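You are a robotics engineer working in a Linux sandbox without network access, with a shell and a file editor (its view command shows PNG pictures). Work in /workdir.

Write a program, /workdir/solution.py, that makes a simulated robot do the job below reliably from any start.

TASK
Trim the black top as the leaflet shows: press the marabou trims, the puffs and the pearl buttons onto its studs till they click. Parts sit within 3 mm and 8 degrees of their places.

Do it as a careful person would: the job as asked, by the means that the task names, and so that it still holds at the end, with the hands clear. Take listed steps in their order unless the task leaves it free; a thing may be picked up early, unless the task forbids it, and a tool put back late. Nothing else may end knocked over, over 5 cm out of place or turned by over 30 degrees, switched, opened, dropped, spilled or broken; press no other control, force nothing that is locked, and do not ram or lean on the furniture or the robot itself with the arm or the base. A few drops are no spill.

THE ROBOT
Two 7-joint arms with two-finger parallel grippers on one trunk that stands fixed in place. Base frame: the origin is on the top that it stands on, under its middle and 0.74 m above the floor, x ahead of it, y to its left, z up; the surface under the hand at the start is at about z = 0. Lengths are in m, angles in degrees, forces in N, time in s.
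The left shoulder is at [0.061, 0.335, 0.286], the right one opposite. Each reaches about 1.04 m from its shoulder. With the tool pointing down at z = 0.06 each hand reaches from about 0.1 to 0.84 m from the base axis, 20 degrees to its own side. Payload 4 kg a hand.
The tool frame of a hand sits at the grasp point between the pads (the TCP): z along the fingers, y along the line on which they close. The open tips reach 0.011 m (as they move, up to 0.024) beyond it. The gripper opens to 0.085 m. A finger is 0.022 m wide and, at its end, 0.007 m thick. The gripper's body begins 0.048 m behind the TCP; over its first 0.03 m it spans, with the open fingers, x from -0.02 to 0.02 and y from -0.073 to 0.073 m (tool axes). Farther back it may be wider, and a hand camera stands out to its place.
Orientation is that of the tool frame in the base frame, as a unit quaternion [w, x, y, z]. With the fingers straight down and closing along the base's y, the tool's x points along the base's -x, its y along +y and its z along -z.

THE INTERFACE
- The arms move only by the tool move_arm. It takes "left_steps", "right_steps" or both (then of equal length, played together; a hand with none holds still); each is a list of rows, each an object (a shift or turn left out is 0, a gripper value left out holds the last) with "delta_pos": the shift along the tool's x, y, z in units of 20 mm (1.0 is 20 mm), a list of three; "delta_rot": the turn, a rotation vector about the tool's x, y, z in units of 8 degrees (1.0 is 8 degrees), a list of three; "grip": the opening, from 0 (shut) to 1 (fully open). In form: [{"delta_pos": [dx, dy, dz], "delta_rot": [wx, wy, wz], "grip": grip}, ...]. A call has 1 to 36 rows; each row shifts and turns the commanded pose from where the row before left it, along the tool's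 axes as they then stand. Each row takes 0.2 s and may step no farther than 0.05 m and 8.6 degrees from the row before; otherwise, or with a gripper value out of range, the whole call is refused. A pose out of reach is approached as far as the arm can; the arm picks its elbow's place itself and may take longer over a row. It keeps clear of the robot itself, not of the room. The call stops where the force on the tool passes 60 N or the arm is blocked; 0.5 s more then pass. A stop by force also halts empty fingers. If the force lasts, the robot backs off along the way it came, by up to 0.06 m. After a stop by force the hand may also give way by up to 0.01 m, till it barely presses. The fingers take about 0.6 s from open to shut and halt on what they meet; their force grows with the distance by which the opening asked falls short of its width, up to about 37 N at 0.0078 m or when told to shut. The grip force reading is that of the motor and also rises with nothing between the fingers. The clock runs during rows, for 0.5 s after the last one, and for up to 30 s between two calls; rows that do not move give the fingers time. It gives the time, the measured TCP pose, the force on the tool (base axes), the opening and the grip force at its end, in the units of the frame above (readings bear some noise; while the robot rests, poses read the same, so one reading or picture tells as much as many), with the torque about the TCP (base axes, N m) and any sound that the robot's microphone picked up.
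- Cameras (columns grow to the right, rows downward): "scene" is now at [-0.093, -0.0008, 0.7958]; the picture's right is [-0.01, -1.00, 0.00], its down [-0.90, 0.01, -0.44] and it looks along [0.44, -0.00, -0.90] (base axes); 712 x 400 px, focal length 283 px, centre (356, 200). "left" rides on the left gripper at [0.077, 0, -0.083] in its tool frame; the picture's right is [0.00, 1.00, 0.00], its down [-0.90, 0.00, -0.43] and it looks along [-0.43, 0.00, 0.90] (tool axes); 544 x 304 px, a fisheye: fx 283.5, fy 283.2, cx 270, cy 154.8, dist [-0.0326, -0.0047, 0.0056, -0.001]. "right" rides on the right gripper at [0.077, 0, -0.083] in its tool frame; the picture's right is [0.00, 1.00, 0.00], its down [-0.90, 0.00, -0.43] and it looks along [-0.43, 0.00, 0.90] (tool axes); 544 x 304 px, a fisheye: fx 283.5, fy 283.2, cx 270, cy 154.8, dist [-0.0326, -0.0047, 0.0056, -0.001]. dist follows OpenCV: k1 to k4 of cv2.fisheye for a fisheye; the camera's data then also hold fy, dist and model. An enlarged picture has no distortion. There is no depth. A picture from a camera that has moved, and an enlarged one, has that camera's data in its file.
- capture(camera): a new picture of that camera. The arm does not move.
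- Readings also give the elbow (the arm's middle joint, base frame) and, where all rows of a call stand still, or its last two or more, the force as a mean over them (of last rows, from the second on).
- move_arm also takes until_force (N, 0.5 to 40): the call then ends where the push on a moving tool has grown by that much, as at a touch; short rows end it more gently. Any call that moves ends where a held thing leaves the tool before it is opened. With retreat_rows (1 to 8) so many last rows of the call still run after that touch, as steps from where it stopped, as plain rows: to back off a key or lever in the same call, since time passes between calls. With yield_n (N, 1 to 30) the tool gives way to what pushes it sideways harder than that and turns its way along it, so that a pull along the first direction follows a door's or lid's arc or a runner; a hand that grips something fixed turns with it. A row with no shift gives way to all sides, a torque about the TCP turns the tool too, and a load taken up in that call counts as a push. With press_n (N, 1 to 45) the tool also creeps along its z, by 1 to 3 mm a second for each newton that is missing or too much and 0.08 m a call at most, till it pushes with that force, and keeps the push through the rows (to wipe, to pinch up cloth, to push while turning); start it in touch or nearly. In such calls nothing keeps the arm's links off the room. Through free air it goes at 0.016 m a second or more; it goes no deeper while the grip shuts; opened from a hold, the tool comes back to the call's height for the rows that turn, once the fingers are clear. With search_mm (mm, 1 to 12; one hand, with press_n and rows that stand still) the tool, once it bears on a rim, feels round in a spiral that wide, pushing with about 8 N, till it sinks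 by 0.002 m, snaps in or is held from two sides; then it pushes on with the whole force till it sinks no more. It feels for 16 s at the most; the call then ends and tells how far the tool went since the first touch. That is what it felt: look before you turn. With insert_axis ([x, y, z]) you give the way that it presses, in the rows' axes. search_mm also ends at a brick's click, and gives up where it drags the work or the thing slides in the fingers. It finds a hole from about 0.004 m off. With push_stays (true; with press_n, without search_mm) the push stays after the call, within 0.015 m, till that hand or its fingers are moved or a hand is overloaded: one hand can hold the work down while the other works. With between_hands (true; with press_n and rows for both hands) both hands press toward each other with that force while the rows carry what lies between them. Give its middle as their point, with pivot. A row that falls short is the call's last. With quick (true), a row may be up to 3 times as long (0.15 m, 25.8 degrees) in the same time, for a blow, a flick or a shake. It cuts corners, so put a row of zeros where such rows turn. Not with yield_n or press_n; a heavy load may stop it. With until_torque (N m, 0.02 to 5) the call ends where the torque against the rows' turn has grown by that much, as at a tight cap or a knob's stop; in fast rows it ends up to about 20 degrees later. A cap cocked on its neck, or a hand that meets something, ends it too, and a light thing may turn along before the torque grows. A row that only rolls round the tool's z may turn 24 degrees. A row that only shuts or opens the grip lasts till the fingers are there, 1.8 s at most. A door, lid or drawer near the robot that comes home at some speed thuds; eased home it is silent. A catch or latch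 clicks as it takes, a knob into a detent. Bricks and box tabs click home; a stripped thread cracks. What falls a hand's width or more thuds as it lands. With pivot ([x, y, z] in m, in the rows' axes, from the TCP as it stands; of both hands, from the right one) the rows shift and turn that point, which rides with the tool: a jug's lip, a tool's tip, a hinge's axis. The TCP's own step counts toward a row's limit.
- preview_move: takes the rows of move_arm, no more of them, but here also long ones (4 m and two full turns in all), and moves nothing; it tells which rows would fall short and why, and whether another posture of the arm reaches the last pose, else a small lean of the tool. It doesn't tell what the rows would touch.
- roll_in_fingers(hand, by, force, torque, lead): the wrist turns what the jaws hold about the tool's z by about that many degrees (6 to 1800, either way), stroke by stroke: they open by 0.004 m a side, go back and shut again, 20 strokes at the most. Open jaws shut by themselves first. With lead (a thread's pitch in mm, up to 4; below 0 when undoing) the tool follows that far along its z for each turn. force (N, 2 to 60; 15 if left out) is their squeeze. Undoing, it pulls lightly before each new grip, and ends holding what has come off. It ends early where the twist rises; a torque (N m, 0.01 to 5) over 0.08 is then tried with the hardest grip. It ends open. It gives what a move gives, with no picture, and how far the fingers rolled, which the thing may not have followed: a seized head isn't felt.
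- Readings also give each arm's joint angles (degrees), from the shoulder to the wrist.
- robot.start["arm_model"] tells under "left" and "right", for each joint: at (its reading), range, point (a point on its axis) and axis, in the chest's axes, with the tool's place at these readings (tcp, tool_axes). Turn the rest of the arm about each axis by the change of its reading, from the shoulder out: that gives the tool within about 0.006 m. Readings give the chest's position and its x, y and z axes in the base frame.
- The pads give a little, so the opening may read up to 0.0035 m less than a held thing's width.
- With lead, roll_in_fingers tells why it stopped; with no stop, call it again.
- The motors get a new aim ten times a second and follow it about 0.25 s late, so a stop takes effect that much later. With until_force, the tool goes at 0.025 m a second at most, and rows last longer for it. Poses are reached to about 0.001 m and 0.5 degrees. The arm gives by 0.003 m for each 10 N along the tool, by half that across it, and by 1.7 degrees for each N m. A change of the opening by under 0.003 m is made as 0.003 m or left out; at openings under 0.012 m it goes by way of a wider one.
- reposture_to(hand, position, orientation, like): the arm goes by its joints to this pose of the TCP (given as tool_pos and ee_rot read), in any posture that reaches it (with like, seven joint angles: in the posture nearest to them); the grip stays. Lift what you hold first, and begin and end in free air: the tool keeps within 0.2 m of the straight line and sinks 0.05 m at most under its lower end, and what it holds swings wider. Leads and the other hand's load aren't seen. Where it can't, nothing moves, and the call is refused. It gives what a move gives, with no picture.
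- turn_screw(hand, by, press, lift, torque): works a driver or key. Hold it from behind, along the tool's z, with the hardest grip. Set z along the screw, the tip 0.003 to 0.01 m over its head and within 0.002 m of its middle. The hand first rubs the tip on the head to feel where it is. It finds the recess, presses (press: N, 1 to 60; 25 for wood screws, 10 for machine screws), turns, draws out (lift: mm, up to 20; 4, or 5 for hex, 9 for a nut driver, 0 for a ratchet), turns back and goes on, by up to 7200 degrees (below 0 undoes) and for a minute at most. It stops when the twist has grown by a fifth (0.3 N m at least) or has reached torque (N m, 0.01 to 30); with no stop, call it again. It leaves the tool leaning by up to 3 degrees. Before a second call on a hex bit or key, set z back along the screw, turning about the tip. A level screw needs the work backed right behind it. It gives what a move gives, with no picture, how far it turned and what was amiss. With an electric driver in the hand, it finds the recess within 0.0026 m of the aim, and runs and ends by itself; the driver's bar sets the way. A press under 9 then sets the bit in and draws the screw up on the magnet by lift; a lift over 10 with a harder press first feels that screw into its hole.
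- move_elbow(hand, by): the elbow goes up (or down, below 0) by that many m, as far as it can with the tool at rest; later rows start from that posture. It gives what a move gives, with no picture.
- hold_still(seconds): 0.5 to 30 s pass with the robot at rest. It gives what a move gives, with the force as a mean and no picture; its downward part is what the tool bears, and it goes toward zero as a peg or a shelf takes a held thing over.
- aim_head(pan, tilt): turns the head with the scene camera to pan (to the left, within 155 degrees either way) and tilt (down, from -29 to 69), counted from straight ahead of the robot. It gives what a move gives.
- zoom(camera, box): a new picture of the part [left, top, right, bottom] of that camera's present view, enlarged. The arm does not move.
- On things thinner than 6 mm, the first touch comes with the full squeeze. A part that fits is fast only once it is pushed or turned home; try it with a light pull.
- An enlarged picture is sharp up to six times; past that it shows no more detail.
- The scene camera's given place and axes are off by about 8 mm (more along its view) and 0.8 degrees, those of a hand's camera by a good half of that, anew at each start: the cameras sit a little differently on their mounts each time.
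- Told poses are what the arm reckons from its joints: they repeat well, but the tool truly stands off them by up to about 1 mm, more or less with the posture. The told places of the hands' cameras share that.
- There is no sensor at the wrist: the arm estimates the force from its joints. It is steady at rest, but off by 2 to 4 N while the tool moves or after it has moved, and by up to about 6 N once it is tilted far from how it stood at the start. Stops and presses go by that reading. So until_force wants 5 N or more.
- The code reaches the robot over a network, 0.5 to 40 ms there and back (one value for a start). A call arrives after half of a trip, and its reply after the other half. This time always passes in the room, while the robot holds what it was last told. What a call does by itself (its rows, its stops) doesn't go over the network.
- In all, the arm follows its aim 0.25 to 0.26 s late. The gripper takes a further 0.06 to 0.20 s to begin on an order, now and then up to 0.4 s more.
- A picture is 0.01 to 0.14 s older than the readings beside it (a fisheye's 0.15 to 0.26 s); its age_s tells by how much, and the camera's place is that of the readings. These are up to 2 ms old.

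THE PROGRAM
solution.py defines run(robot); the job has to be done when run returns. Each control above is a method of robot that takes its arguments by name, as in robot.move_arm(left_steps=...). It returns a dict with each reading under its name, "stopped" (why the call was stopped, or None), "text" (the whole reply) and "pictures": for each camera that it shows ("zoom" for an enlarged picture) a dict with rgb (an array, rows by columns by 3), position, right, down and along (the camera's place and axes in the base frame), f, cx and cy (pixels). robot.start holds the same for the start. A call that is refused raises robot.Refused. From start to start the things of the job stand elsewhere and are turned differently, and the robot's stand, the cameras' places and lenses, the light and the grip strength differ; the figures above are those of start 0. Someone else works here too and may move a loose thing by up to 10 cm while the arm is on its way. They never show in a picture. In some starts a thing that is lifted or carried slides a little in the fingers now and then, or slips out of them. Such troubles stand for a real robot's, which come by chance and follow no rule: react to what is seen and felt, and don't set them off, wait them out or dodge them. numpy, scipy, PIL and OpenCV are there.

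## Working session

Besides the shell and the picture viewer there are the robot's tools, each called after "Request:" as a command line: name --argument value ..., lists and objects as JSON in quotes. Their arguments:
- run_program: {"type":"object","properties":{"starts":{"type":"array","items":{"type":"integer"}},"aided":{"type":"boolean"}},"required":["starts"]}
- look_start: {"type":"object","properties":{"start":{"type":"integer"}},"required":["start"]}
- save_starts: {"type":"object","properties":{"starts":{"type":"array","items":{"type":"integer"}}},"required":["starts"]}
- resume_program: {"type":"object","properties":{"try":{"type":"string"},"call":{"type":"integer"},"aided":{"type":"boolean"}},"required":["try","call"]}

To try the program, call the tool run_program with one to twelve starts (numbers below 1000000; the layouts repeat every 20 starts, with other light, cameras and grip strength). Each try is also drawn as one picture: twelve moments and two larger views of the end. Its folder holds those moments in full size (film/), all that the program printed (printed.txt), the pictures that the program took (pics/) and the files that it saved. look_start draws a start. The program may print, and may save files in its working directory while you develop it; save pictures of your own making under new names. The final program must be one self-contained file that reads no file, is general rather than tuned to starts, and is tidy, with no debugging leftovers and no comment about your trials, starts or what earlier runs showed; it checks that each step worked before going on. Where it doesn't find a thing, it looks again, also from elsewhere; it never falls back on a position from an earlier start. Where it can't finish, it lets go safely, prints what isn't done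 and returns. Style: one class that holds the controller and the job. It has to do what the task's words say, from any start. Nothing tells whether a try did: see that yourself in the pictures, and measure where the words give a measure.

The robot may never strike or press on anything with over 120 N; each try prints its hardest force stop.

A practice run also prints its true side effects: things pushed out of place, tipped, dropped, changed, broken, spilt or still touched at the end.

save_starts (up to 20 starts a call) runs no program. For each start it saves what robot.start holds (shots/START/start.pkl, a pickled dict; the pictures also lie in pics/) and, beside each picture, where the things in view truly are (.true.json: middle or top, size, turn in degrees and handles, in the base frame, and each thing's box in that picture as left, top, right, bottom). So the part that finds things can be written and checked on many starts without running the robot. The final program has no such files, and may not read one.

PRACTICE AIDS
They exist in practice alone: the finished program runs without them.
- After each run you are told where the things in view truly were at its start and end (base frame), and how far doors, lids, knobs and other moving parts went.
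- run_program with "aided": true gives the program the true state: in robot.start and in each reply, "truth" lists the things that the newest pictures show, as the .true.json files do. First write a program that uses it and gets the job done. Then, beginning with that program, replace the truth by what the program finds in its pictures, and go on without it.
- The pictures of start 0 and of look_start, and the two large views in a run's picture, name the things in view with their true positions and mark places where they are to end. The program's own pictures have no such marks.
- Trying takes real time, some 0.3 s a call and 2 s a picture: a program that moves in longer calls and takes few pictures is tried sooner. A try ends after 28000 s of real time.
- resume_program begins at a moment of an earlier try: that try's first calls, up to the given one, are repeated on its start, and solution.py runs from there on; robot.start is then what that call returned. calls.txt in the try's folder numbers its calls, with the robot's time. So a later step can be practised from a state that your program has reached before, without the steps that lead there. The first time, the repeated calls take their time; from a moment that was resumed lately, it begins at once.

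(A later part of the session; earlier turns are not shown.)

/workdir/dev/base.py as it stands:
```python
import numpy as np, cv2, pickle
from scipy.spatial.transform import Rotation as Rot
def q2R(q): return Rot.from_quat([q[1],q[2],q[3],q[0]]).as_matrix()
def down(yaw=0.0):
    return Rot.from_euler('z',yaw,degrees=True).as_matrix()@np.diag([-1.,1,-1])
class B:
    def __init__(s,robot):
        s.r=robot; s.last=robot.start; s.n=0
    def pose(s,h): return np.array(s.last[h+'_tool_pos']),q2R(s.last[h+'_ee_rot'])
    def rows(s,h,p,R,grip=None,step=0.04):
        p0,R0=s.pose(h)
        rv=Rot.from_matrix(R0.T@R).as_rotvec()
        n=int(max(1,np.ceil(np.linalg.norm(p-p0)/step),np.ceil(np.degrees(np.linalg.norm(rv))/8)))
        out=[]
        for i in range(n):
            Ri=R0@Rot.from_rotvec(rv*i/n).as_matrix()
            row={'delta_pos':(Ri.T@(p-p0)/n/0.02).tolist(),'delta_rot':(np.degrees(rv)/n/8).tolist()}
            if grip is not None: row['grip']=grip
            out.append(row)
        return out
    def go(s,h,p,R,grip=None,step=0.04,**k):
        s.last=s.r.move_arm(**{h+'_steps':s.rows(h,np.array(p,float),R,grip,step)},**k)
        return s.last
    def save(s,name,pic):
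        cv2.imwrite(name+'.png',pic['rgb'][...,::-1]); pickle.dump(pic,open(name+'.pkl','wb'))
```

View /workdir/v/a.png

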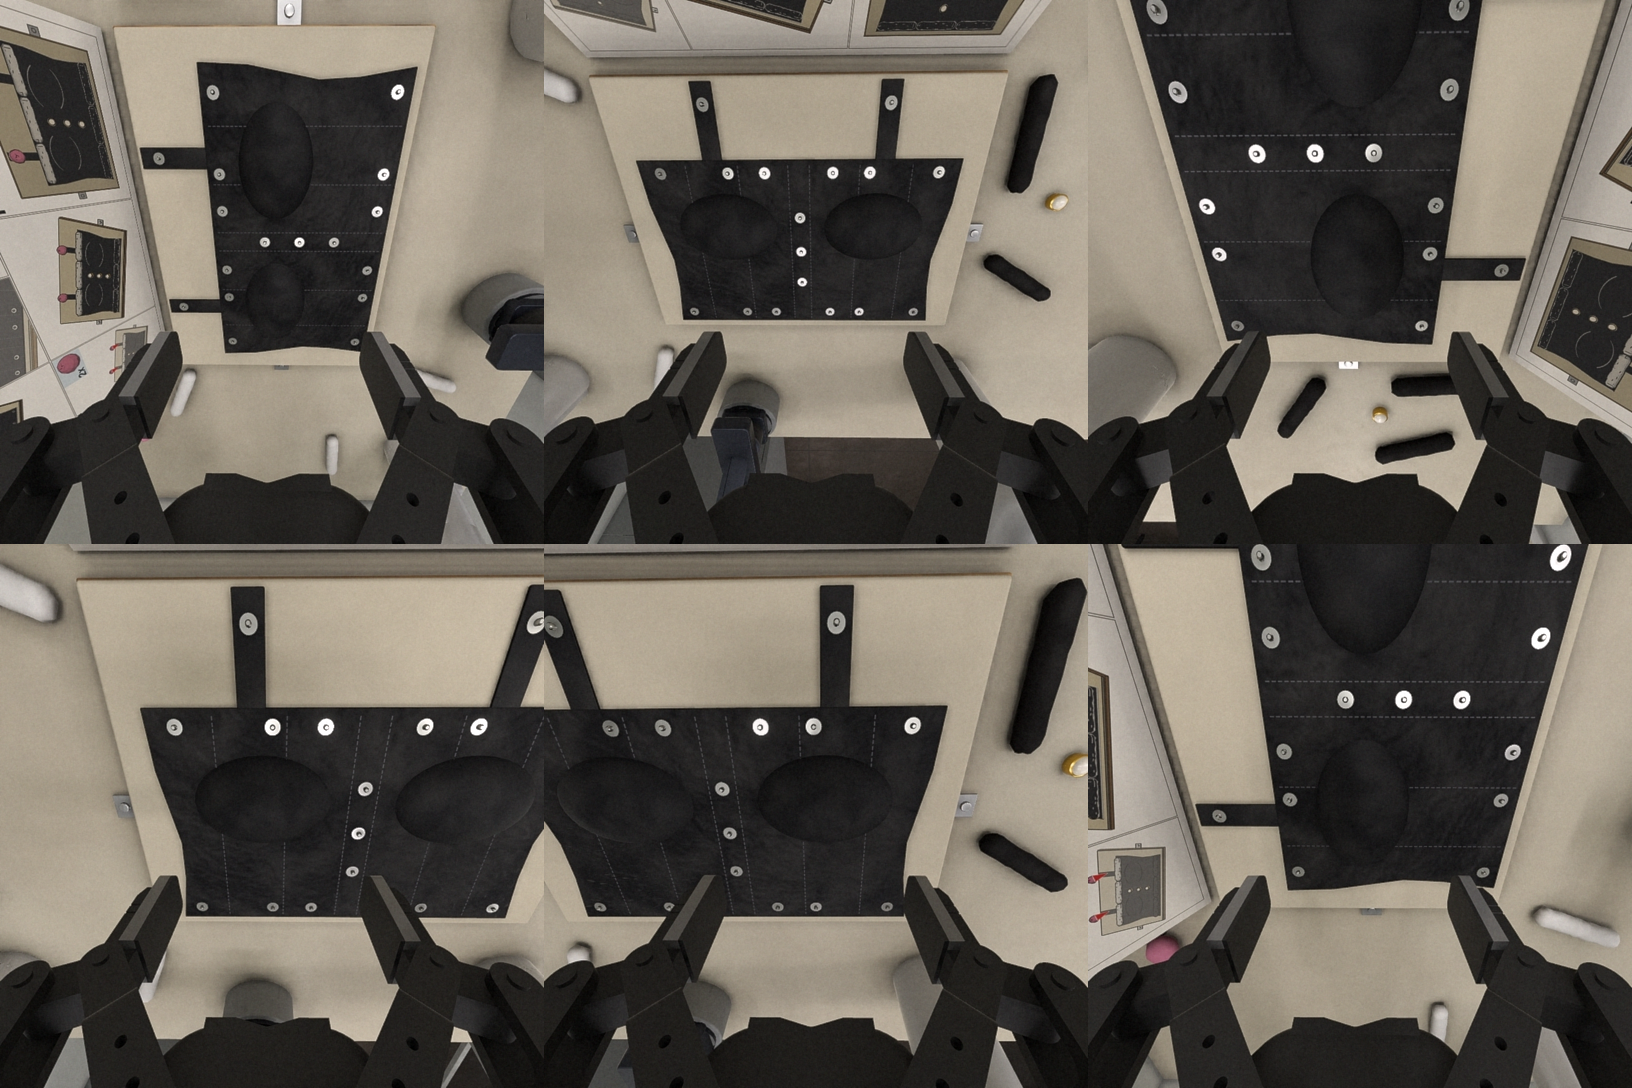

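```bash
cd /workdir; cat > dev/ba.py <<'E'
import pickle,numpy as np,cv2,sys
from scipy.optimize import least_squares
from scipy.spatial.transform import Rotation as Rot
from scipy import ndimage as ndi
np.set_printoptions(precision=4,suppress=True,linewidth=150)
P=[pickle.load(open(f'runs/004_start0/z{i}.pkl','rb')) for i in range(9)]
def cam(p): return np.array(p['position']),np.stack([p['right'],p['down'],p['along']],1)
def blobs(p):
    g=cv2.GaussianBlur(p['rgb'].astype('f4').mean(2),(0,0),0.6)
    m=ndi.binary_fill_holes(g>70)if 0 else g>70
    lab,n=ndi.label(m); out=[]
    for i,sl in enumerate(ndi.find_objects(lab)):
        mm=ndi.binary_fill_holes(lab[sl]==i+1)
        if not 30<mm.sum()<700: continue
        if sl[0].start==0 or sl[1].start==0 or sl[1].stop==544: continue
        y,x=np.nonzero(mm); C=np.cov(x,y)
        if abs(mm.sum()/(4*np.pi*np.sqrt(np.linalg.det(C)))-1)>0.03: continue
        out.append((x.mean()+sl[1].start,y.mean()+sl[0].start,mm.sum()))
    return np.array(out)
obs=[];pts=[]
for k,p in enumerate(P):
    c,R=cam(p)
    tp,tR=p['tp']
    if k==0: print('cam in tool',tR.T@(c-tp),'\n',tR.T@R)
    for u,v,a in blobs(p):
        d=R@[(u-p['cx'])/p['f'],(v-p['cy'])/p['f'],1]; X=c+d*(0.02-c[2])/d[2]
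        if not(0.2<X[0]<0.49 and -0.28<X[1]<0.08): continue
        j=[i for i,q in enumerate(pts) if np.linalg.norm(q-X)<0.018]
        if not j: pts.append(X); j=[len(pts)-1]
        obs.append((k,j[0],u,v))
print(len(pts),len(obs),np.bincount([o[1] for o in obs]))
def res(x,free):
    out=[]
    for k,j,u,v in obs:
        p=P[k]; c,R=cam(p); c=c+R@x[:3]; R=R@Rot.from_rotvec(x[3:6]).as_matrix()
        q=R.T@(x[9+3*j:12+3*j]-c); f=p['f']*(1+x[6]*free)
        out+=[p['cx']+free*x[7]+f*q[0]/q[2]-u,p['cy']+free*x[8]+f*q[1]/q[2]-v]
    return np.r_[out,x[6:9]*1e-3]
for free in (0,1):
    s=least_squares(res,np.r_[np.zeros(9),np.ravel(pts)],args=(free,),loss='soft_l1',f_scale=0.5,x_scale='jac')
    print('rms',np.sqrt(np.mean(s.fun**2)),s.x[:3],np.degrees(s.x[3:6]),s.x[6:9])
    r=s.fun[:-3].reshape(-1,2); ks=np.array([o[0] for o in obs])
    print([r[ks==k].mean(0).round(2).tolist() for k in range(9)])
    X=s.x[9:].reshape(-1,3); X=X[np.bincount([o[1] for o in obs])>2]
    c=X.mean(0); w,V=np.linalg.eigh(np.cov((X-c)[:,:2].T)); a=np.arctan2(V[0,1],V[1,1]); a=(a+np.pi/2)%np.pi-np.pi/2
    Y=(X-c*[1,1,0])@Rot.from_euler('z',a).as_matrix().T
    print(c,np.degrees(a)); print(Y[np.lexsort((Y[:,1],Y[:,0].round(2)))]*1000)
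E
python3 dev/ba.py
```

```text
cam in tool [ 0.0774  0.0002 -0.0834] 
 [[ 0.0001 -0.9023 -0.4311]
 [ 1.     -0.      0.0004]
 [-0.0005 -0.4311  0.9023]]
17 130 [8 7 6 8 7 9 7 9 9 9 9 7 8 6 6 7 8]
rms 0.27800570314919326 [ 0.0016 -0.0157  0.0198] [-0.1934 -0.4188  0.0198] [ 0. -0. -0.]
[[0.08, 0.13], [-0.07, -0.17], [0.21, -0.03], [-0.43, 0.0], [0.36, 0.03], [0.2, 0.24], [-0.16, 0.18], [-0.42, -0.33], [0.15, -0.05]]
[ 0.316  -0.1005 -0.0057] -89.89004368561287
[[-155.3952  109.2864   -5.4043]
 [-154.7981  -73.6889   -5.1722]
 [ -94.6156 -138.4827   -4.6144]
 [ -78.8661  -73.68     -5.4194]
 [ -79.3743  109.4081   -5.4051]
 [ -37.8372  -73.6721   -5.6337]
 [ -38.439   109.5596   -5.466 ]
 [   0.0303  -23.4451   -5.8102]
 [  -0.069    19.6736   -5.9175]
 [  -0.2332   62.711    -5.7763]
 [  38.2288  -73.452    -5.8649]
 [  37.7971  110.0323   -5.9802]
 [  79.1915  -73.2201   -6.1275]
 [  78.7911  110.0506   -5.6847]
 [  95.361  -138.4849   -6.1565]
 [ 154.9368  110.4282   -6.1165]
 [ 155.291   -73.0238   -5.9014]]
rms 0.2642107820321627 [ 0.0014 -0.0191  0.0275] [-0.1989 -0.5042  0.0233] [-0.0035 -0.7021  0.0367]
[[0.0, 0.18], [-0.1, -0.14], [0.13, -0.0], [-0.39, -0.03], [0.34, -0.01], [0.22, 0.2], [-0.12, 0.14], [-0.4, -0.39], [0.18, 0.01]]
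[ 0.3159 -0.1005 -0.0134] -88.78525020369398
[[-157.4358  106.1541  -13.0123]
 [-153.3679  -76.6873  -12.8128]
 [ -91.9631 -140.267   -12.3058]
 [ -77.4549  -75.2021  -13.35  ]
 [ -81.5076  107.8683  -13.1275]
 [ -36.4302  -74.4031  -13.4648]
 [ -40.5023  108.8856  -13.4186]
 [   0.4634  -23.4539  -13.584 ]
 [  -0.4649   19.6631  -13.6755]
 [  -1.4469   62.7013  -13.521 ]
 [  39.6096  -72.7376  -13.634 ]
 [  35.6786  110.8139  -13.7881]
 [  80.6117  -71.7423  -13.8291]
 [  76.6929  111.6788  -13.5372]
 [  98.0068 -136.6606  -13.9004]
 [ 152.8697  113.4338  -13.7334]
 [ 156.6411  -70.0447  -13.4597]]
```

```bash
cd /workdir
cat dev/base.py > solution.py; cat >> solution.py <<'E'
def run(robot):
    b=B(robot); h='right'
    def js(t=''): 
        L=b.last; print(t,L[h+'_tool_pos'],'F',L[h+'_wrist_force'],'gap',L[h+'_finger_gap'],L[h+'_grip_force'],'t',L['t'],L['stopped'],[l for l in L['text'].split('\n') if not any(l.startswith(k) for k in('left','right','t:','chest','head'))])
    def snap(n,box=[170,100,370,300]):
        r=robot.zoom(camera=h,box=box); pic=r['pictures']['zoom']; pic['tp']=b.pose(h); b.save(n,pic)
    def touch(x,y,z0,g,yaw=180):
        b.go(h,[x,y,z0+0.03],down(yaw),grip=g);b.go(h,[x,y,z0],down(yaw),grip=g); js('above')
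        b.go(h,[x,y,z0-0.03],down(yaw),step=0.001,until_force=6); js(f'touch g={g}')
        b.last=robot.hold_still(seconds=0.5); js('   still')
        b.go(h,[x,y,z0+0.03],down(yaw))
    b.go('left',[0.45,0.25,0.3],down(-60))
    b.go(h,[0.40,-0.3,0.28],down(90)); b.go(h,[0.30,-0.48,0.15],down(180))
    for g in (0,0.25,0.45): touch(0.30,-0.50,0.035,g)
    b.go(h,[0.30,-0.48,0.12],down(180));b.go(h,[0.26,-0.15,0.12],down(180))
    touch(0.255,-0.16,0.065,0); touch(0.2964,-0.1005,0.065,0); touch(0.335,-0.18,0.08,0)
    b.go(h,[0.354,-0.411,0.12],down(180),grip=0.5); snap('b0')
    b.go(h,[0.354,-0.411,0.06],down(180)); snap('b1')
    b.go(h,[0.354,-0.411,0.026],down(180),step=0.01); snap('b2')
    b.go(h,[0.354,-0.411,0.026],down(180),grip=0); b.last=robot.hold_still(seconds=0.5); js('grasp'); snap('b3')
    b.go(h,[0.354,-0.411,0.1],down(180)); js('lift');snap('b4')
    b.go(h,[0.2964,-0.1005,0.1],down(180)); b.go(h,[0.2964,-0.1005,0.065],down(180)); snap('b5'); js('hover')
    print([t for t in b.last['truth'] if 'button' in t['name']])
E
```

```text
(no output)
```

Request:
run_program --starts '[0]' --aided true

```text
start 0: the program ran to its end; ended at 69 s after 49 calls; force stops 0; side effects: trim button is still touched; picture: runs/005_start0/film.png
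truly, at the start (base frame, m): marabou trim middle [0.488, 0.183, 0.01], turned -113.0 degrees; marabou trim middle [0.209, 0.356, 0.01], turned -85.0 degrees; marabou trim middle [0.073, 0.143, 0.01], turned -21.0 degrees; marabou trim middle [0.253, -0.394, 0.01], turned -121.0 degrees; marabou trim middle [0.404, -0.474, 0.01], turned -160.0 degrees; marabou trim middle [0.422, -0.353, 0.01], turned 3.0 degrees; marabou puff middle [0.574, 0.28, 0.014], turned 133.0 degrees; marabou puff middle [0.57, 0.178, 0.014], turned -155.0 degrees; pearl button middle [0.354, -0.411, 0.007], turned 139.0 degrees; pearl button middle [0.492, -0.41, 0.007], turned 142.0 degrees; pearl button middle [0.638, -0.393, 0.007], turned -49.0 degrees; trimming leaflet middle [0.594, -0.1, 0.133], turned -90.0 degrees
truly, at the end (base frame, m): marabou trim middle [0.488, 0.183, 0.01], turned -113.0 degrees; marabou trim middle [0.209, 0.356, 0.01], turned -85.0 degrees; marabou trim middle [0.073, 0.143, 0.01], turned -21.0 degrees; marabou trim middle [0.253, -0.394, 0.01], turned -121.0 degrees; marabou trim middle [0.404, -0.474, 0.01], turned -160.0 degrees; marabou trim middle [0.422, -0.353, 0.01], turned 3.0 degrees; marabou puff middle [0.574, 0.28, 0.014], turned 133.0 degrees; marabou puff middle [0.57, 0.178, 0.014], turned -155.0 degrees; pearl button middle [0.297, -0.101, 0.045], turned 139.0 degrees; pearl button middle [0.492, -0.41, 0.007], turned 142.0 degrees; trimming leaflet middle [0.594, -0.1, 0.133], turned -90.0 degrees
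 35.5 None ['stops so far: 1']
touch g=0 [0.2549, -0.1602, 0.0455] F [-0.6, 0.2, 0.6] gap 0.0 29.7 t 40.4 stopped in row 22 (right hand): the force on the tool changed by as much as was asked; the commanded pose now lies on the row's line, as far along as the tool got ['stops so far: 1', "stopped in row 22 (right hand): the force on the tool changed by as much as was asked; the commanded pose now lies on the row's line, as far along as the tool got"]
   still [0.2549, -0.1602, 0.0455] F [-0.6, 0.1, 0.4] gap 0.0 30.4 t 41.4 None ['stops so far: 1']
above [0.2964, -0.1012, 0.0657] F [-1.1, -0.2, 0.1] gap 0.0 29.6 t 44.0 None ['stops so far: 1']
touch g=0 [0.297, -0.1009, 0.05] F [-0.8, -0.4, 1.3] gap 0.0 29.8 t 48.1 stopped in row 18 (right hand): the force on the tool changed by as much as was asked; the commanded pose now lies on the row's line, as far along as the tool got ['stops so far: 1', "stopped in row 18 (right hand): the force on the tool changed by as much as was asked; the commanded pose now lies on the row's line, as far along as the tool got"]
   still [0.297, -0.1008, 0.05] F [-0.8, -0.6, 1.0] gap 0.0 29.9 t 49.2 None ['stops so far: 1']
above [0.3355, -0.18, 0.0799] F [-0.4, 0.8, -0.7] gap 0.0 30.3 t 51.9 None ['stops so far: 1']
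touch g=0 [0.3354, -0.18, 0.0591] F [-0.3, 0.3, 1.3] gap 0.0 29.8 t 56.9 stopped in row 22 (right hand): the force on the tool changed by as much as was asked; the commanded pose now lies on the row's line, as far along as the tool got ['stops so far: 1', "stopped in row 22 (right hand): the force on the tool changed by as much as was asked; the commanded pose now lies on the row's line, as far along as the tool got"]
   still [0.3354, -0.18, 0.0591] F [-0.5, 0.5, 1.1] gap 0.0 29.9 t 57.9 None ['stops so far: 1']
grasp [0.354, -0.4107, 0.0262] F [-1.6, 0.9, 3.5] gap 0.02 36.4 t 65.3 None ['stops so far: 1']
lift [0.3543, -0.4106, 0.0999] F [0.1, 0.0, 0.0] gap 0.02 36.4 t 66.4 None ['stops so far: 1']
hover [0.2969, -0.1013, 0.0648] F [0.1, 0.0, -0.7] gap 0.02 37.1 t 69.4 None ['stops so far: 1']
[{'name': 'pearl button', 'centre': [0.297, -0.101, 0.045], 'size': [0.02, 0.02, 0.013], 'yaw': 139.0, 'tilt': 0, 'foot_top_z': [0.038, 0.052]}, {'name': 'pearl button', 'centre': [0.492, -0.41, 0.007], 'size': [0.02, 0.02, 0.013], 'yaw': 142.0, 'tilt': 0, 'foot_top_z': [0.0, 0.013]}, {'name': 'pearl button', 'centre': [0.638, -0.393, 0.007], 'size': [0.02, 0.02, 0.013], 'yaw': -49.0, 'tilt': 0, 'foot_top_z': [0.0, 0.013]}]
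```

```bash
cd /workdir; cut -c1-110 runs/005_start0/printed.txt | head -20; cat > dev/tile.py <<'E'
import sys,cv2,numpy as np
# tile.py out cols size files...
out,cols,size=sys.argv[1],int(sys.argv[2]),int(sys.argv[3])
ims=[]
for f in sys.argv[4:]:
    im=cv2.imread(f); s=size/im.shape[1]; im=cv2.resize(im,None,fx=s,fy=s,interpolation=cv2.INTER_AREA)
    cv2.putText(im,'/'.join(f.split('/')[-2:])[-28:-4],(3,12),0,0.4,(0,0,255),1); ims.append(im)
H=max(i.shape[0] for i in ims)
ims=[cv2.copyMakeBorder(i,0,H-i.shape[0],0,size-i.shape[1],0) for i in ims]
while len(ims)%cols: ims.append(ims[0]*0)
cv2.imwrite(out,np.vstack([np.hstack(ims[i:i+cols]) for i in range(0,len(ims),cols)]))
E
python3 dev/tile.py v/a.png 3 450 runs/005_start0/b?.png; tail -3 runs/005_start0/calls.txt
```

```text
above [0.3004, -0.4994, 0.035] F [-1.5, -0.3, -0.6] gap 0.0 29.3 t 10.2 None ['the left upper arm leant on som
touch g=0 [0.3, -0.4996, 0.0239] F [-2.3, -0.9, -0.4] gap 0.0 29.9 t 13.7 stopped in row 15 (right hand): the 
   still [0.3002, -0.4997, 0.0239] F [-2.2, -0.6, -0.5] gap 0.0 29.4 t 14.7 None ['the left upper arm leant on
above [0.2996, -0.5003, 0.0348] F [-1.1, 0.7, -0.5] gap 0.0208 0.0 t 17.5 None ['the left upper arm leant on s
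touch g=0.25 [0.2997, -0.5005, 0.0243] F [-1.6, 0.1, -0.4] gap 0.0208 0.1 t 20.9 stopped in row 14 (right hand
   still [0.2997, -0.5005, 0.0243] F [-1.7, 0.2, -0.6] gap 0.0208 0.0 t 21.9 None ['the left upper arm leant o
above [0.2996, -0.5006, 0.0346] F [-1.9, -0.7, 0.9] gap 0.038 0.1 t 24.7 None ['the left upper arm leant on so
touch g=0.45 [0.2999, -0.5002, 0.0227] F [-0.6, 0.6, 1.1] gap 0.038 0.1 t 28.4 stopped in row 16 (right hand):
   still [0.2999, -0.5002, 0.0227] F [-0.5, 0.6, 0.9] gap 0.038 0.0 t 29.4 None ['stops so far: 1']
above [0.2542, -0.1599, 0.0641] F [-0.6, 0.2, 0.1] gap 0.0 29.2 t 35.5 None ['stops so far: 1']
touch g=0 [0.2549, -0.1602, 0.0455] F [-0.6, 0.2, 0.6] gap 0.0 29.7 t 40.4 stopped in row 22 (right hand): the
   still [0.2549, -0.1602, 0.0455] F [-0.6, 0.1, 0.4] gap 0.0 30.4 t 41.4 None ['stops so far: 1']
above [0.2964, -0.1012, 0.0657] F [-1.1, -0.2, 0.1] gap 0.0 29.6 t 44.0 None ['stops so far: 1']
touch g=0 [0.297, -0.1009, 0.05] F [-0.8, -0.4, 1.3] gap 0.0 29.8 t 48.1 stopped in row 18 (right hand): the f
   still [0.297, -0.1008, 0.05] F [-0.8, -0.6, 1.0] gap 0.0 29.9 t 49.2 None ['stops so far: 1']
above [0.3355, -0.18, 0.0799] F [-0.4, 0.8, -0.7] gap 0.0 30.3 t 51.9 None ['stops so far: 1']
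touch g=0 [0.3354, -0.18, 0.0591] F [-0.3, 0.3, 1.3] gap 0.0 29.8 t 56.9 stopped in row 22 (right hand): the f
   still [0.3354, -0.18, 0.0591] F [-0.5, 0.5, 1.1] gap 0.0 29.9 t 57.9 None ['stops so far: 1']
grasp [0.354, -0.4107, 0.0262] F [-1.6, 0.9, 3.5] gap 0.02 36.4 t 65.3 None ['stops so far: 1']
lift [0.3543, -0.4106, 0.0999] F [0.1, 0.0, 0.0] gap 0.02 36.4 t 66.4 None ['stops so far: 1']
47 68.7 s move_arm
48 69.4 s move_arm
49 69.4 s zoom
```

View /workdir/v/a.png

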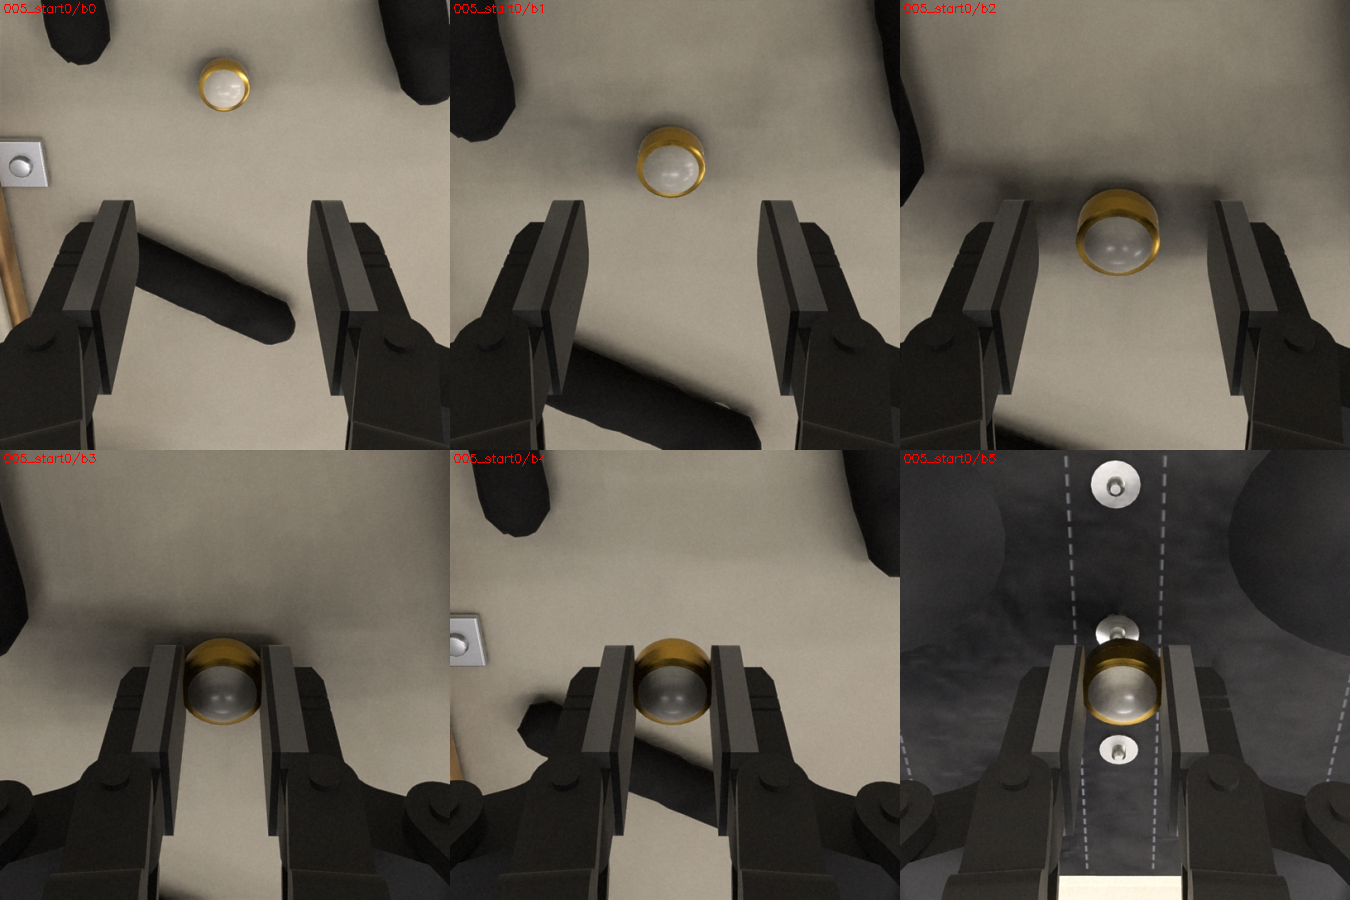

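```bash
cd /workdir; head -3 runs/005_start0/printed.txt; grep -n "left \|leant" runs/004_start0/printed.txt | head -3;  head -12 runs/005_start0/calls.txt; ls runs/005_start0/film
```

```text
above [0.3004, -0.4994, 0.035] F [-1.5, -0.3, -0.6] gap 0.0 29.3 t 10.2 None ['the left upper arm leant on something, up to 10 N', 'stops so far: 1']
touch g=0 [0.3, -0.4996, 0.0239] F [-2.3, -0.9, -0.4] gap 0.0 29.9 t 13.7 stopped in row 15 (right hand): the force on the tool changed by as much as was asked; the commanded pose now lies on the row's line, as far along as the tool got ['the left upper arm leant on something, up to 10 N', 'stops so far: 1', "stopped in row 15 (right hand): the force on the tool changed by as much as was asked; the commanded pose now lies on the row's line, as far along as the tool got"]
   still [0.3002, -0.4997, 0.0239] F [-2.2, -0.6, -0.5] gap 0.0 29.4 t 14.7 None ['the left upper arm leant on something, up to 11 N', 'stops so far: 1']
1:left [0.46, 0.2281, 0.3043] [-32.4, 43.4, -92.1, 88.6, 44.6, 92.7, 175.4] [0.2939, 0.4932, 0.5958] 2.5 stopped in row 8 (left hand): the arm was blocked (upper arm on something outside); the commanded pose is now the measured one
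1 2.5 s move_arm
2 5.5 s move_arm
3 8.4 s move_arm
4 9.5 s move_arm
5 10.2 s move_arm
6 13.7 s move_arm
7 14.7 s hold_still
8 15.6 s move_arm
9 16.8 s move_arm
10 17.5 s move_arm
11 20.9 s move_arm
12 21.9 s hold_still
00_0s.png
01_5s.png
02_14s.png
03_21s.png
04_28s.png
05_34s.png
06_40s.png
07_48s.png
08_57s.png
09_63s.png
10_69s.png
11_69s.png
```

View /workdir/runs/005_start0/film.png

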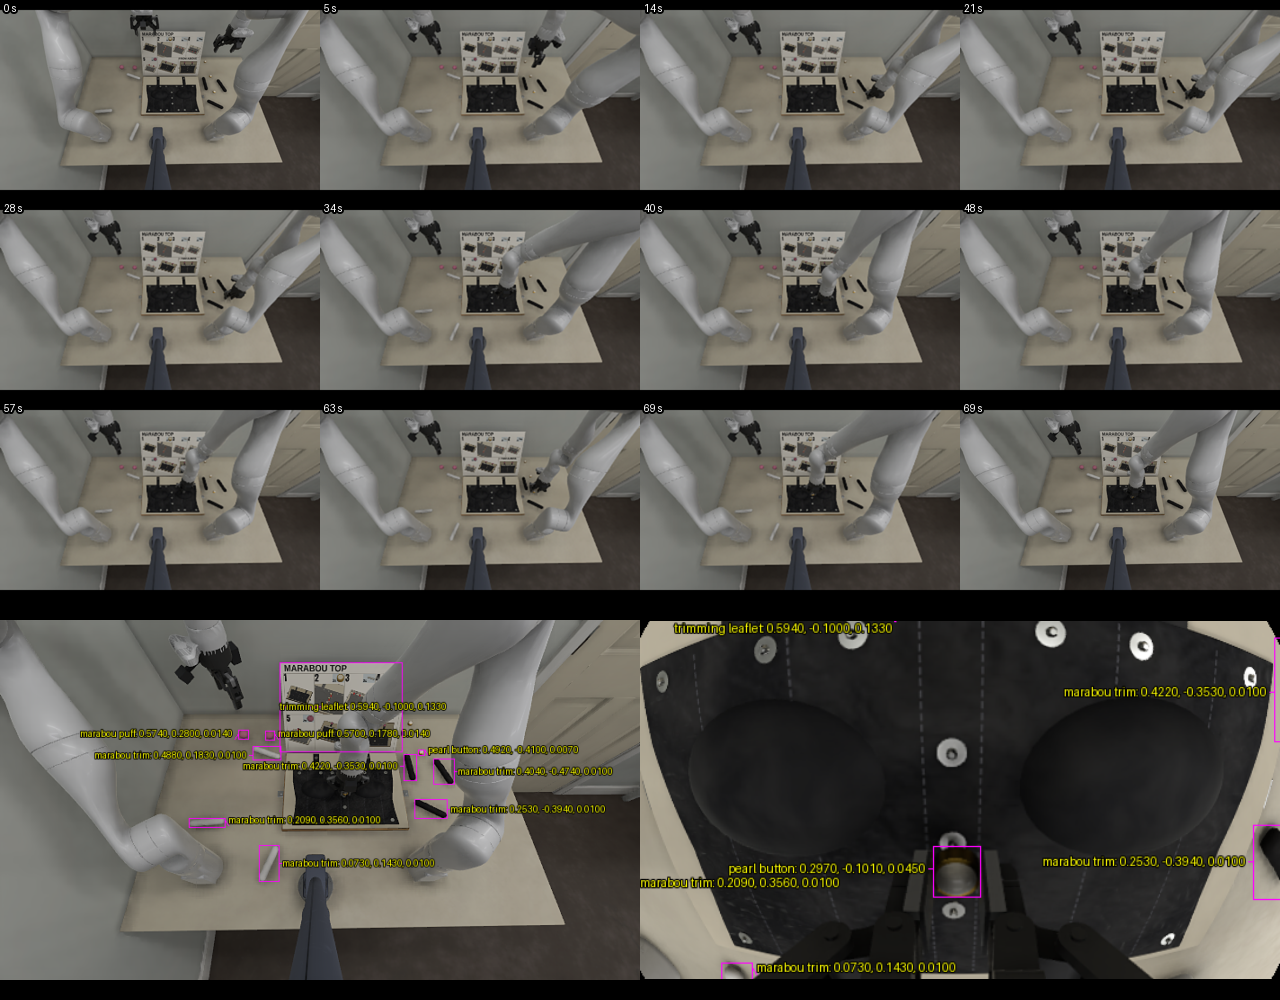

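```bash
cd /workdir
cat >> dev/base.py <<'E'
    def js(s,h,t=''):
        L=s.last; print(t,L[h+'_tool_pos'],'F',L[h+'_wrist_force'],'T',L[h+'_ft_torque'],'gap',L[h+'_finger_gap'],L[h+'_grip_force'],'t',L['t'],[l[:150] for l in L['text'].split('\n') if not any(l.startswith(k) for k in('left','right','t:','chest','head','stops so'))])
    def snap(s,h,n,box=[170,100,370,300]):
        r=s.r.zoom(camera=h,box=box); pic=r['pictures']['zoom']; pic['tp']=s.pose(h); s.save(n,pic); return r
    def tr(s,name,near,r=None):
        for t in (r or s.last).get('truth',[]):
            if name in t['name'] and np.linalg.norm(np.array(t['centre'][:2])-near[:2])<0.05: print('   truth',t['centre'],t['yaw'],t['tilt'],t['foot_top_z'],{k:v for k,v in t.items() if k not in('name','centre','yaw','tilt','foot_top_z','size','box')})
E
cat dev/base.py > solution.py; cat >> solution.py <<'E'
def run(robot):
    b=B(robot); h='right'
    b.last=robot.hold_still(seconds=0.5)
    x,y=0.2964,-0.1005
    b.go(h,[x,y,0.056],down(180),step=0.005); b.js(h,'hover')
    b.go(h,[x,y,0.04],down(180),step=0.001,until_force=5); b.js(h,'touch')
    b.tr('button',[x,y],b.snap(h,'p0'))
    for f in (5,10,15,20,25,30,40):
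        b.last=robot.move_arm(right_steps=[{}]*5,press_n=f); b.js(h,f'press {f}')
        if 'click' in b.last['text']: print(b.last['text'][-500:],{k:v for k,v in b.last.items() if not k.startswith(('left','right','text','truth'))})
    b.tr('button',[x,y],b.snap(h,'p1'))
    p,R=b.pose(h)
    for k in range(3):
        b.last=robot.move_arm(right_steps=[{'delta_pos':[0,0,-0.05]},{},{}]); b.js(h,'pull')
    b.last=robot.move_arm(right_steps=[{'grip':0.35}]); b.js(h,'open')
    b.go(h,[x,y,0.08],down(180)); b.tr('button',[x,y],b.snap(h,'p2'))
E
```

```text
(no output)
```

Request:
resume_program --try "005_start0" --call 49 --aided true

```text
start 0: the program ran to its end; ended at 90 s after 18 calls; force stops 0; side effects: none; picture: runs/006_start0/film.png
truly, at the start (base frame, m): marabou trim middle [0.488, 0.183, 0.01], turned -113.0 degrees; marabou trim middle [0.209, 0.356, 0.01], turned -85.0 degrees; marabou trim middle [0.073, 0.143, 0.01], turned -21.0 degrees; marabou trim middle [0.253, -0.394, 0.01], turned -121.0 degrees; marabou trim middle [0.404, -0.474, 0.01], turned -160.0 degrees; marabou trim middle [0.422, -0.353, 0.01], turned 3.0 degrees; marabou puff middle [0.574, 0.28, 0.014], turned 133.0 degrees; marabou puff middle [0.57, 0.178, 0.014], turned -155.0 degrees; pearl button middle [0.354, -0.411, 0.007], turned 139.0 degrees; pearl button middle [0.492, -0.41, 0.007], turned 142.0 degrees; pearl button middle [0.638, -0.393, 0.007], turned -49.0 degrees; trimming leaflet middle [0.594, -0.1, 0.133], turned -90.0 degrees
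truly, at the end (base frame, m): marabou trim middle [0.488, 0.183, 0.01], turned -113.0 degrees; marabou trim middle [0.209, 0.356, 0.01], turned -85.0 degrees; marabou trim middle [0.073, 0.143, 0.01], turned -21.0 degrees; marabou trim middle [0.253, -0.394, 0.01], turned -121.0 degrees; marabou trim middle [0.404, -0.474, 0.01], turned -160.0 degrees; marabou trim middle [0.422, -0.353, 0.01], turned 3.0 degrees; marabou puff middle [0.574, 0.28, 0.014], turned 133.0 degrees; marabou puff middle [0.57, 0.178, 0.014], turned -155.0 degrees; pearl button middle [0.297, -0.1, 0.029], turned 139.0 degrees; pearl button middle [0.492, -0.41, 0.007], turned 142.0 degrees; trimming leaflet middle [0.594, -0.1, 0.133], turned -90.0 degrees
hover [0.2964, -0.1002, 0.056] F [-2.7, 0.6, 0.3] T [-0.05, -0.33, -0.02] gap 0.02 37.0 t 71.4 []
touch [0.2967, -0.1001, 0.05] F [-0.4, 0.4, 0.4] T [-0.01, 0.13, -0.09] gap 0.02 36.9 t 74.0 ["stopped in row 10 (right hand): the force on the tool changed by as much as was asked; the commanded pose now lies on the row's line, as far along as "]
   truth [0.297, -0.1, 0.03] 139.0 0 [0.024, 0.037] {}
press 5 [0.2967, -0.0996, 0.0499] F [-0.5, 0.4, 5.0] T [-0.06, 0.12, -0.1] gap 0.02 36.9 t 75.5 []
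press 10 [0.297, -0.0998, 0.0499] F [0.2, 0.1, 9.7] T [-0.1, 0.26, -0.08] gap 0.02 37.2 t 77.1 []
press 15 [0.297, -0.0997, 0.0498] F [-0.5, -0.6, 14.7] T [-0.1, 0.27, -0.1] gap 0.02 37.0 t 78.6 []
press 20 [0.297, -0.0998, 0.0497] F [-1.0, -1.7, 19.8] T [-0.12, 0.33, -0.09] gap 0.02 37.0 t 80.1 []
press 25 [0.2968, -0.0999, 0.0489] F [-2.9, -3.7, 26.0] T [-0.16, 0.41, -0.13] gap 0.02 36.7 t 81.6 ['heard: snap']
press 30 [0.2968, -0.0999, 0.0488] F [-3.9, -4.2, 31.0] T [-0.21, 0.39, -0.08] gap 0.02 36.8 t 83.1 []
press 40 [0.2968, -0.1, 0.0487] F [-5.1, -5.5, 38.1] T [-0.21, 0.4, -0.11] gap 0.02 36.0 t 84.6 []
   truth [0.297, -0.1, 0.029] 139.0 0 [0.023, 0.036] {}
pull [0.2967, -0.1, 0.0487] F [-5.1, -5.3, 36.8] T [-0.1, 0.37, -0.18] gap 0.02 37.3 t 85.8 []
pull [0.2966, -0.1, 0.0487] F [-4.8, -5.4, 34.1] T [-0.04, 0.33, -0.09] gap 0.02 36.6 t 86.9 []
pull [0.2965, -0.1, 0.0487] F [-4.4, -5.2, 31.9] T [-0.01, 0.33, -0.04] gap 0.02 36.8 t 88.0 []
open [0.2965, -0.1, 0.0485] F [-0.5, -0.3, -0.7] T [0.02, 0.11, -0.12] gap 0.0296 0.0 t 89.4 []
   truth [0.297, -0.1, 0.029] 139.0 0 [0.023, 0.036] {}
```

```bash
cd /workdir; d=$(ls -d runs/* | tail -1); cat $d/printed.txt
```

```text
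hover [0.2964, -0.1002, 0.056] F [-2.7, 0.6, 0.3] T [-0.05, -0.33, -0.02] gap 0.02 37.0 t 71.4 []
touch [0.2967, -0.1001, 0.05] F [-0.4, 0.4, 0.4] T [-0.01, 0.13, -0.09] gap 0.02 36.9 t 74.0 ["stopped in row 10 (right hand): the force on the tool changed by as much as was asked; the commanded pose now lies on the row's line, as far along as "]
   truth [0.297, -0.1, 0.03] 139.0 0 [0.024, 0.037] {}
press 5 [0.2967, -0.0996, 0.0499] F [-0.5, 0.4, 5.0] T [-0.06, 0.12, -0.1] gap 0.02 36.9 t 75.5 []
press 10 [0.297, -0.0998, 0.0499] F [0.2, 0.1, 9.7] T [-0.1, 0.26, -0.08] gap 0.02 37.2 t 77.1 []
press 15 [0.297, -0.0997, 0.0498] F [-0.5, -0.6, 14.7] T [-0.1, 0.27, -0.1] gap 0.02 37.0 t 78.6 []
press 20 [0.297, -0.0998, 0.0497] F [-1.0, -1.7, 19.8] T [-0.12, 0.33, -0.09] gap 0.02 37.0 t 80.1 []
press 25 [0.2968, -0.0999, 0.0489] F [-2.9, -3.7, 26.0] T [-0.16, 0.41, -0.13] gap 0.02 36.7 t 81.6 ['heard: snap']
press 30 [0.2968, -0.0999, 0.0488] F [-3.9, -4.2, 31.0] T [-0.21, 0.39, -0.08] gap 0.02 36.8 t 83.1 []
press 40 [0.2968, -0.1, 0.0487] F [-5.1, -5.5, 38.1] T [-0.21, 0.4, -0.11] gap 0.02 36.0 t 84.6 []
   truth [0.297, -0.1, 0.029] 139.0 0 [0.023, 0.036] {}
pull [0.2967, -0.1, 0.0487] F [-5.1, -5.3, 36.8] T [-0.1, 0.37, -0.18] gap 0.02 37.3 t 85.8 []
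pull [0.2966, -0.1, 0.0487] F [-4.8, -5.4, 34.1] T [-0.04, 0.33, -0.09] gap 0.02 36.6 t 86.9 []
pull [0.2965, -0.1, 0.0487] F [-4.4, -5.2, 31.9] T [-0.01, 0.33, -0.04] gap 0.02 36.8 t 88.0 []
open [0.2965, -0.1, 0.0485] F [-0.5, -0.3, -0.7] T [0.02, 0.11, -0.12] gap 0.0296 0.0 t 89.4 []
   truth [0.297, -0.1, 0.029] 139.0 0 [0.023, 0.036] {}
```

```bash
cd /workdir; cat dev/base.py > solution.py; cat >> solution.py <<'E'
def run(robot):
    b=B(robot); h='right'
    b.last=robot.hold_still(seconds=0.5)
    x,y=0.2964,-0.1000
    for o in (0.012,0.005,0.004,0.003,0.0025,0.002,0.0015,0.001):
        for k in range(2): b.go(h,[x,y+o,0.056],down(180),step=0.005)
        b.go(h,[x,y+o,0.04],down(180),step=0.001,until_force=5); b.js(h,f'-- {o} touch')
        b.last=robot.move_arm(right_steps=[{}]*8,press_n=30); b.js(h,f'press')
        sn='snap' in b.last['text']
        b.tr('button',[x,y],robot.capture(camera=h))
        if sn: break
        b.last=robot.move_arm(right_steps=[{'delta_pos':[0,0,-0.3]}]*3); b.js(h,'up')
    for k in range(8):
        b.last=robot.move_arm(right_steps=[{'delta_pos':[0,0,-0.1]},{},{}]); b.js(h,'pull')
    b.tr('button',[x,y],robot.capture(camera=h))
E
```

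```text
(no output)
```

Request:
resume_program --try "005_start0" --call 49 --aided true

```text
start 0: the program ran to its end; ended at 113 s after 39 calls; force stops 0; side effects: trim button is still touched; picture: runs/007_start0/film.png
truly, at the start (base frame, m): marabou trim middle [0.488, 0.183, 0.01], turned -113.0 degrees; marabou trim middle [0.209, 0.356, 0.01], turned -85.0 degrees; marabou trim middle [0.073, 0.143, 0.01], turned -21.0 degrees; marabou trim middle [0.253, -0.394, 0.01], turned -121.0 degrees; marabou trim middle [0.404, -0.474, 0.01], turned -160.0 degrees; marabou trim middle [0.422, -0.353, 0.01], turned 3.0 degrees; marabou puff middle [0.574, 0.28, 0.014], turned 133.0 degrees; marabou puff middle [0.57, 0.178, 0.014], turned -155.0 degrees; pearl button middle [0.354, -0.411, 0.007], turned 139.0 degrees; pearl button middle [0.492, -0.41, 0.007], turned 142.0 degrees; pearl button middle [0.638, -0.393, 0.007], turned -49.0 degrees; trimming leaflet middle [0.594, -0.1, 0.133], turned -90.0 degrees
truly, at the end (base frame, m): marabou trim middle [0.488, 0.183, 0.01], turned -113.0 degrees; marabou trim middle [0.209, 0.356, 0.01], turned -85.0 degrees; marabou trim middle [0.073, 0.143, 0.01], turned -21.0 degrees; marabou trim middle [0.253, -0.394, 0.01], turned -121.0 degrees; marabou trim middle [0.404, -0.474, 0.01], turned -160.0 degrees; marabou trim middle [0.422, -0.353, 0.01], turned 3.0 degrees; marabou puff middle [0.574, 0.28, 0.014], turned 133.0 degrees; marabou puff middle [0.57, 0.178, 0.014], turned -155.0 degrees; pearl button middle [0.297, -0.1, 0.029], turned 138.0 degrees; pearl button middle [0.492, -0.41, 0.007], turned 142.0 degrees; trimming leaflet middle [0.594, -0.1, 0.133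], turned -90.0 degrees
-0.23, -0.01, -0.06] gap 0.02 36.8 t 83.8 []
   truth [0.297, -0.094, 0.033] 139.0 1 [0.026, 0.039] {}
up [0.2961, -0.0949, 0.0571] F [-0.7, 0.2, -1.1] T [-0.02, 0.11, -0.32] gap 0.02 37.0 t 84.9 []
-- 0.004 touch [0.2961, -0.0957, 0.0523] F [-1.6, -0.8, -0.8] T [0.14, -0.02, -0.2] gap 0.02 36.7 t 88.3 ["stopped in row 7 (right hand): the force on the tool changed by as much as was asked; the commanded pose now lies on the row's line, as far along as t"]
press [0.2966, -0.0952, 0.0522] F [-4.8, -3.8, 32.2] T [-0.02, 0.04, -0.22] gap 0.02 37.3 t 90.4 []
   truth [0.297, -0.095, 0.033] 139.0 1 [0.026, 0.039] {}
up [0.2952, -0.0965, 0.0571] F [-0.9, -0.3, 0.4] T [0.21, 0.04, -0.19] gap 0.02 37.1 t 91.6 []
-- 0.003 touch [0.296, -0.0967, 0.0522] F [-1.6, 0.4, 0.2] T [0.15, -0.07, 0.1] gap 0.02 36.6 t 94.8 ["stopped in row 6 (right hand): the force on the tool changed by as much as was asked; the commanded pose now lies on the row's line, as far along as t"]
press [0.2965, -0.0963, 0.0521] F [-5.6, -1.6, 30.1] T [-0.05, 0.04, 0.07] gap 0.02 36.6 t 96.9 []
   truth [0.297, -0.096, 0.033] 139.0 1 [0.026, 0.039] {}
up [0.2961, -0.0977, 0.0583] F [-1.1, 0.3, -0.9] T [0.13, -0.03, -0.25] gap 0.02 36.5 t 98.0 []
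-- 0.0025 touch [0.2966, -0.0994, 0.0499] F [0.2, -3.8, -0.3] T [0.08, -0.29, -0.14] gap 0.02 36.5 t 101.6 ["stopped in row 8 (right hand): the force on the tool changed by as much as was asked; the commanded pose now lies on the row's line, as far along as t"]
press [0.2968, -0.1, 0.0486] F [-1.3, -9.3, 29.2] T [-0.06, 0.13, -0.13] gap 0.02 37.2 t 103.7 ['heard: snap']
   truth [0.297, -0.1, 0.029] 138.0 0 [0.023, 0.036] {}
pull [0.2968, -0.0999, 0.0486] F [-0.9, -8.0, 24.3] T [-0.18, 0.1, -0.14] gap 0.02 37.1 t 104.8 []
pull [0.2968, -0.0999, 0.0486] F [0.1, -7.5, 19.2] T [-0.15, 0.08, -0.01] gap 0.02 37.2 t 105.9 []
pull [0.2968, -0.0999, 0.0486] F [0.7, -7.0, 14.2] T [-0.12, 0.04, -0.04] gap 0.02 36.8 t 107.0 []
pull [0.2968, -0.0999, 0.0486] F [1.4, -6.1, 9.0] T [-0.12, 0.02, -0.02] gap 0.02 36.6 t 108.2 []
pull [0.2968, -0.0999, 0.0486] F [2.2, -5.2, 3.9] T [-0.11, 0.01, -0.03] gap 0.02 37.5 t 109.3 []
pull [0.2968, -0.0999, 0.0487] F [2.8, -4.5, -1.2] T [-0.08, -0.04, -0.03] gap 0.02 37.0 t 110.4 []
pull [0.2968, -0.0999, 0.0487] F [3.6, -3.9, -6.7] T [-0.05, -0.04, -0.04] gap 0.02 37.3 t 111.5 []
pull [0.2968, -0.0999, 0.0487] F [4.2, -3.1, -11.7] T [-0.03, -0.09, -0.01] gap 0.02 36.7 t 112.6 []
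   truth [0.297, -0.1, 0.029] 138.0 0 [0.023, 0.036] {}
```

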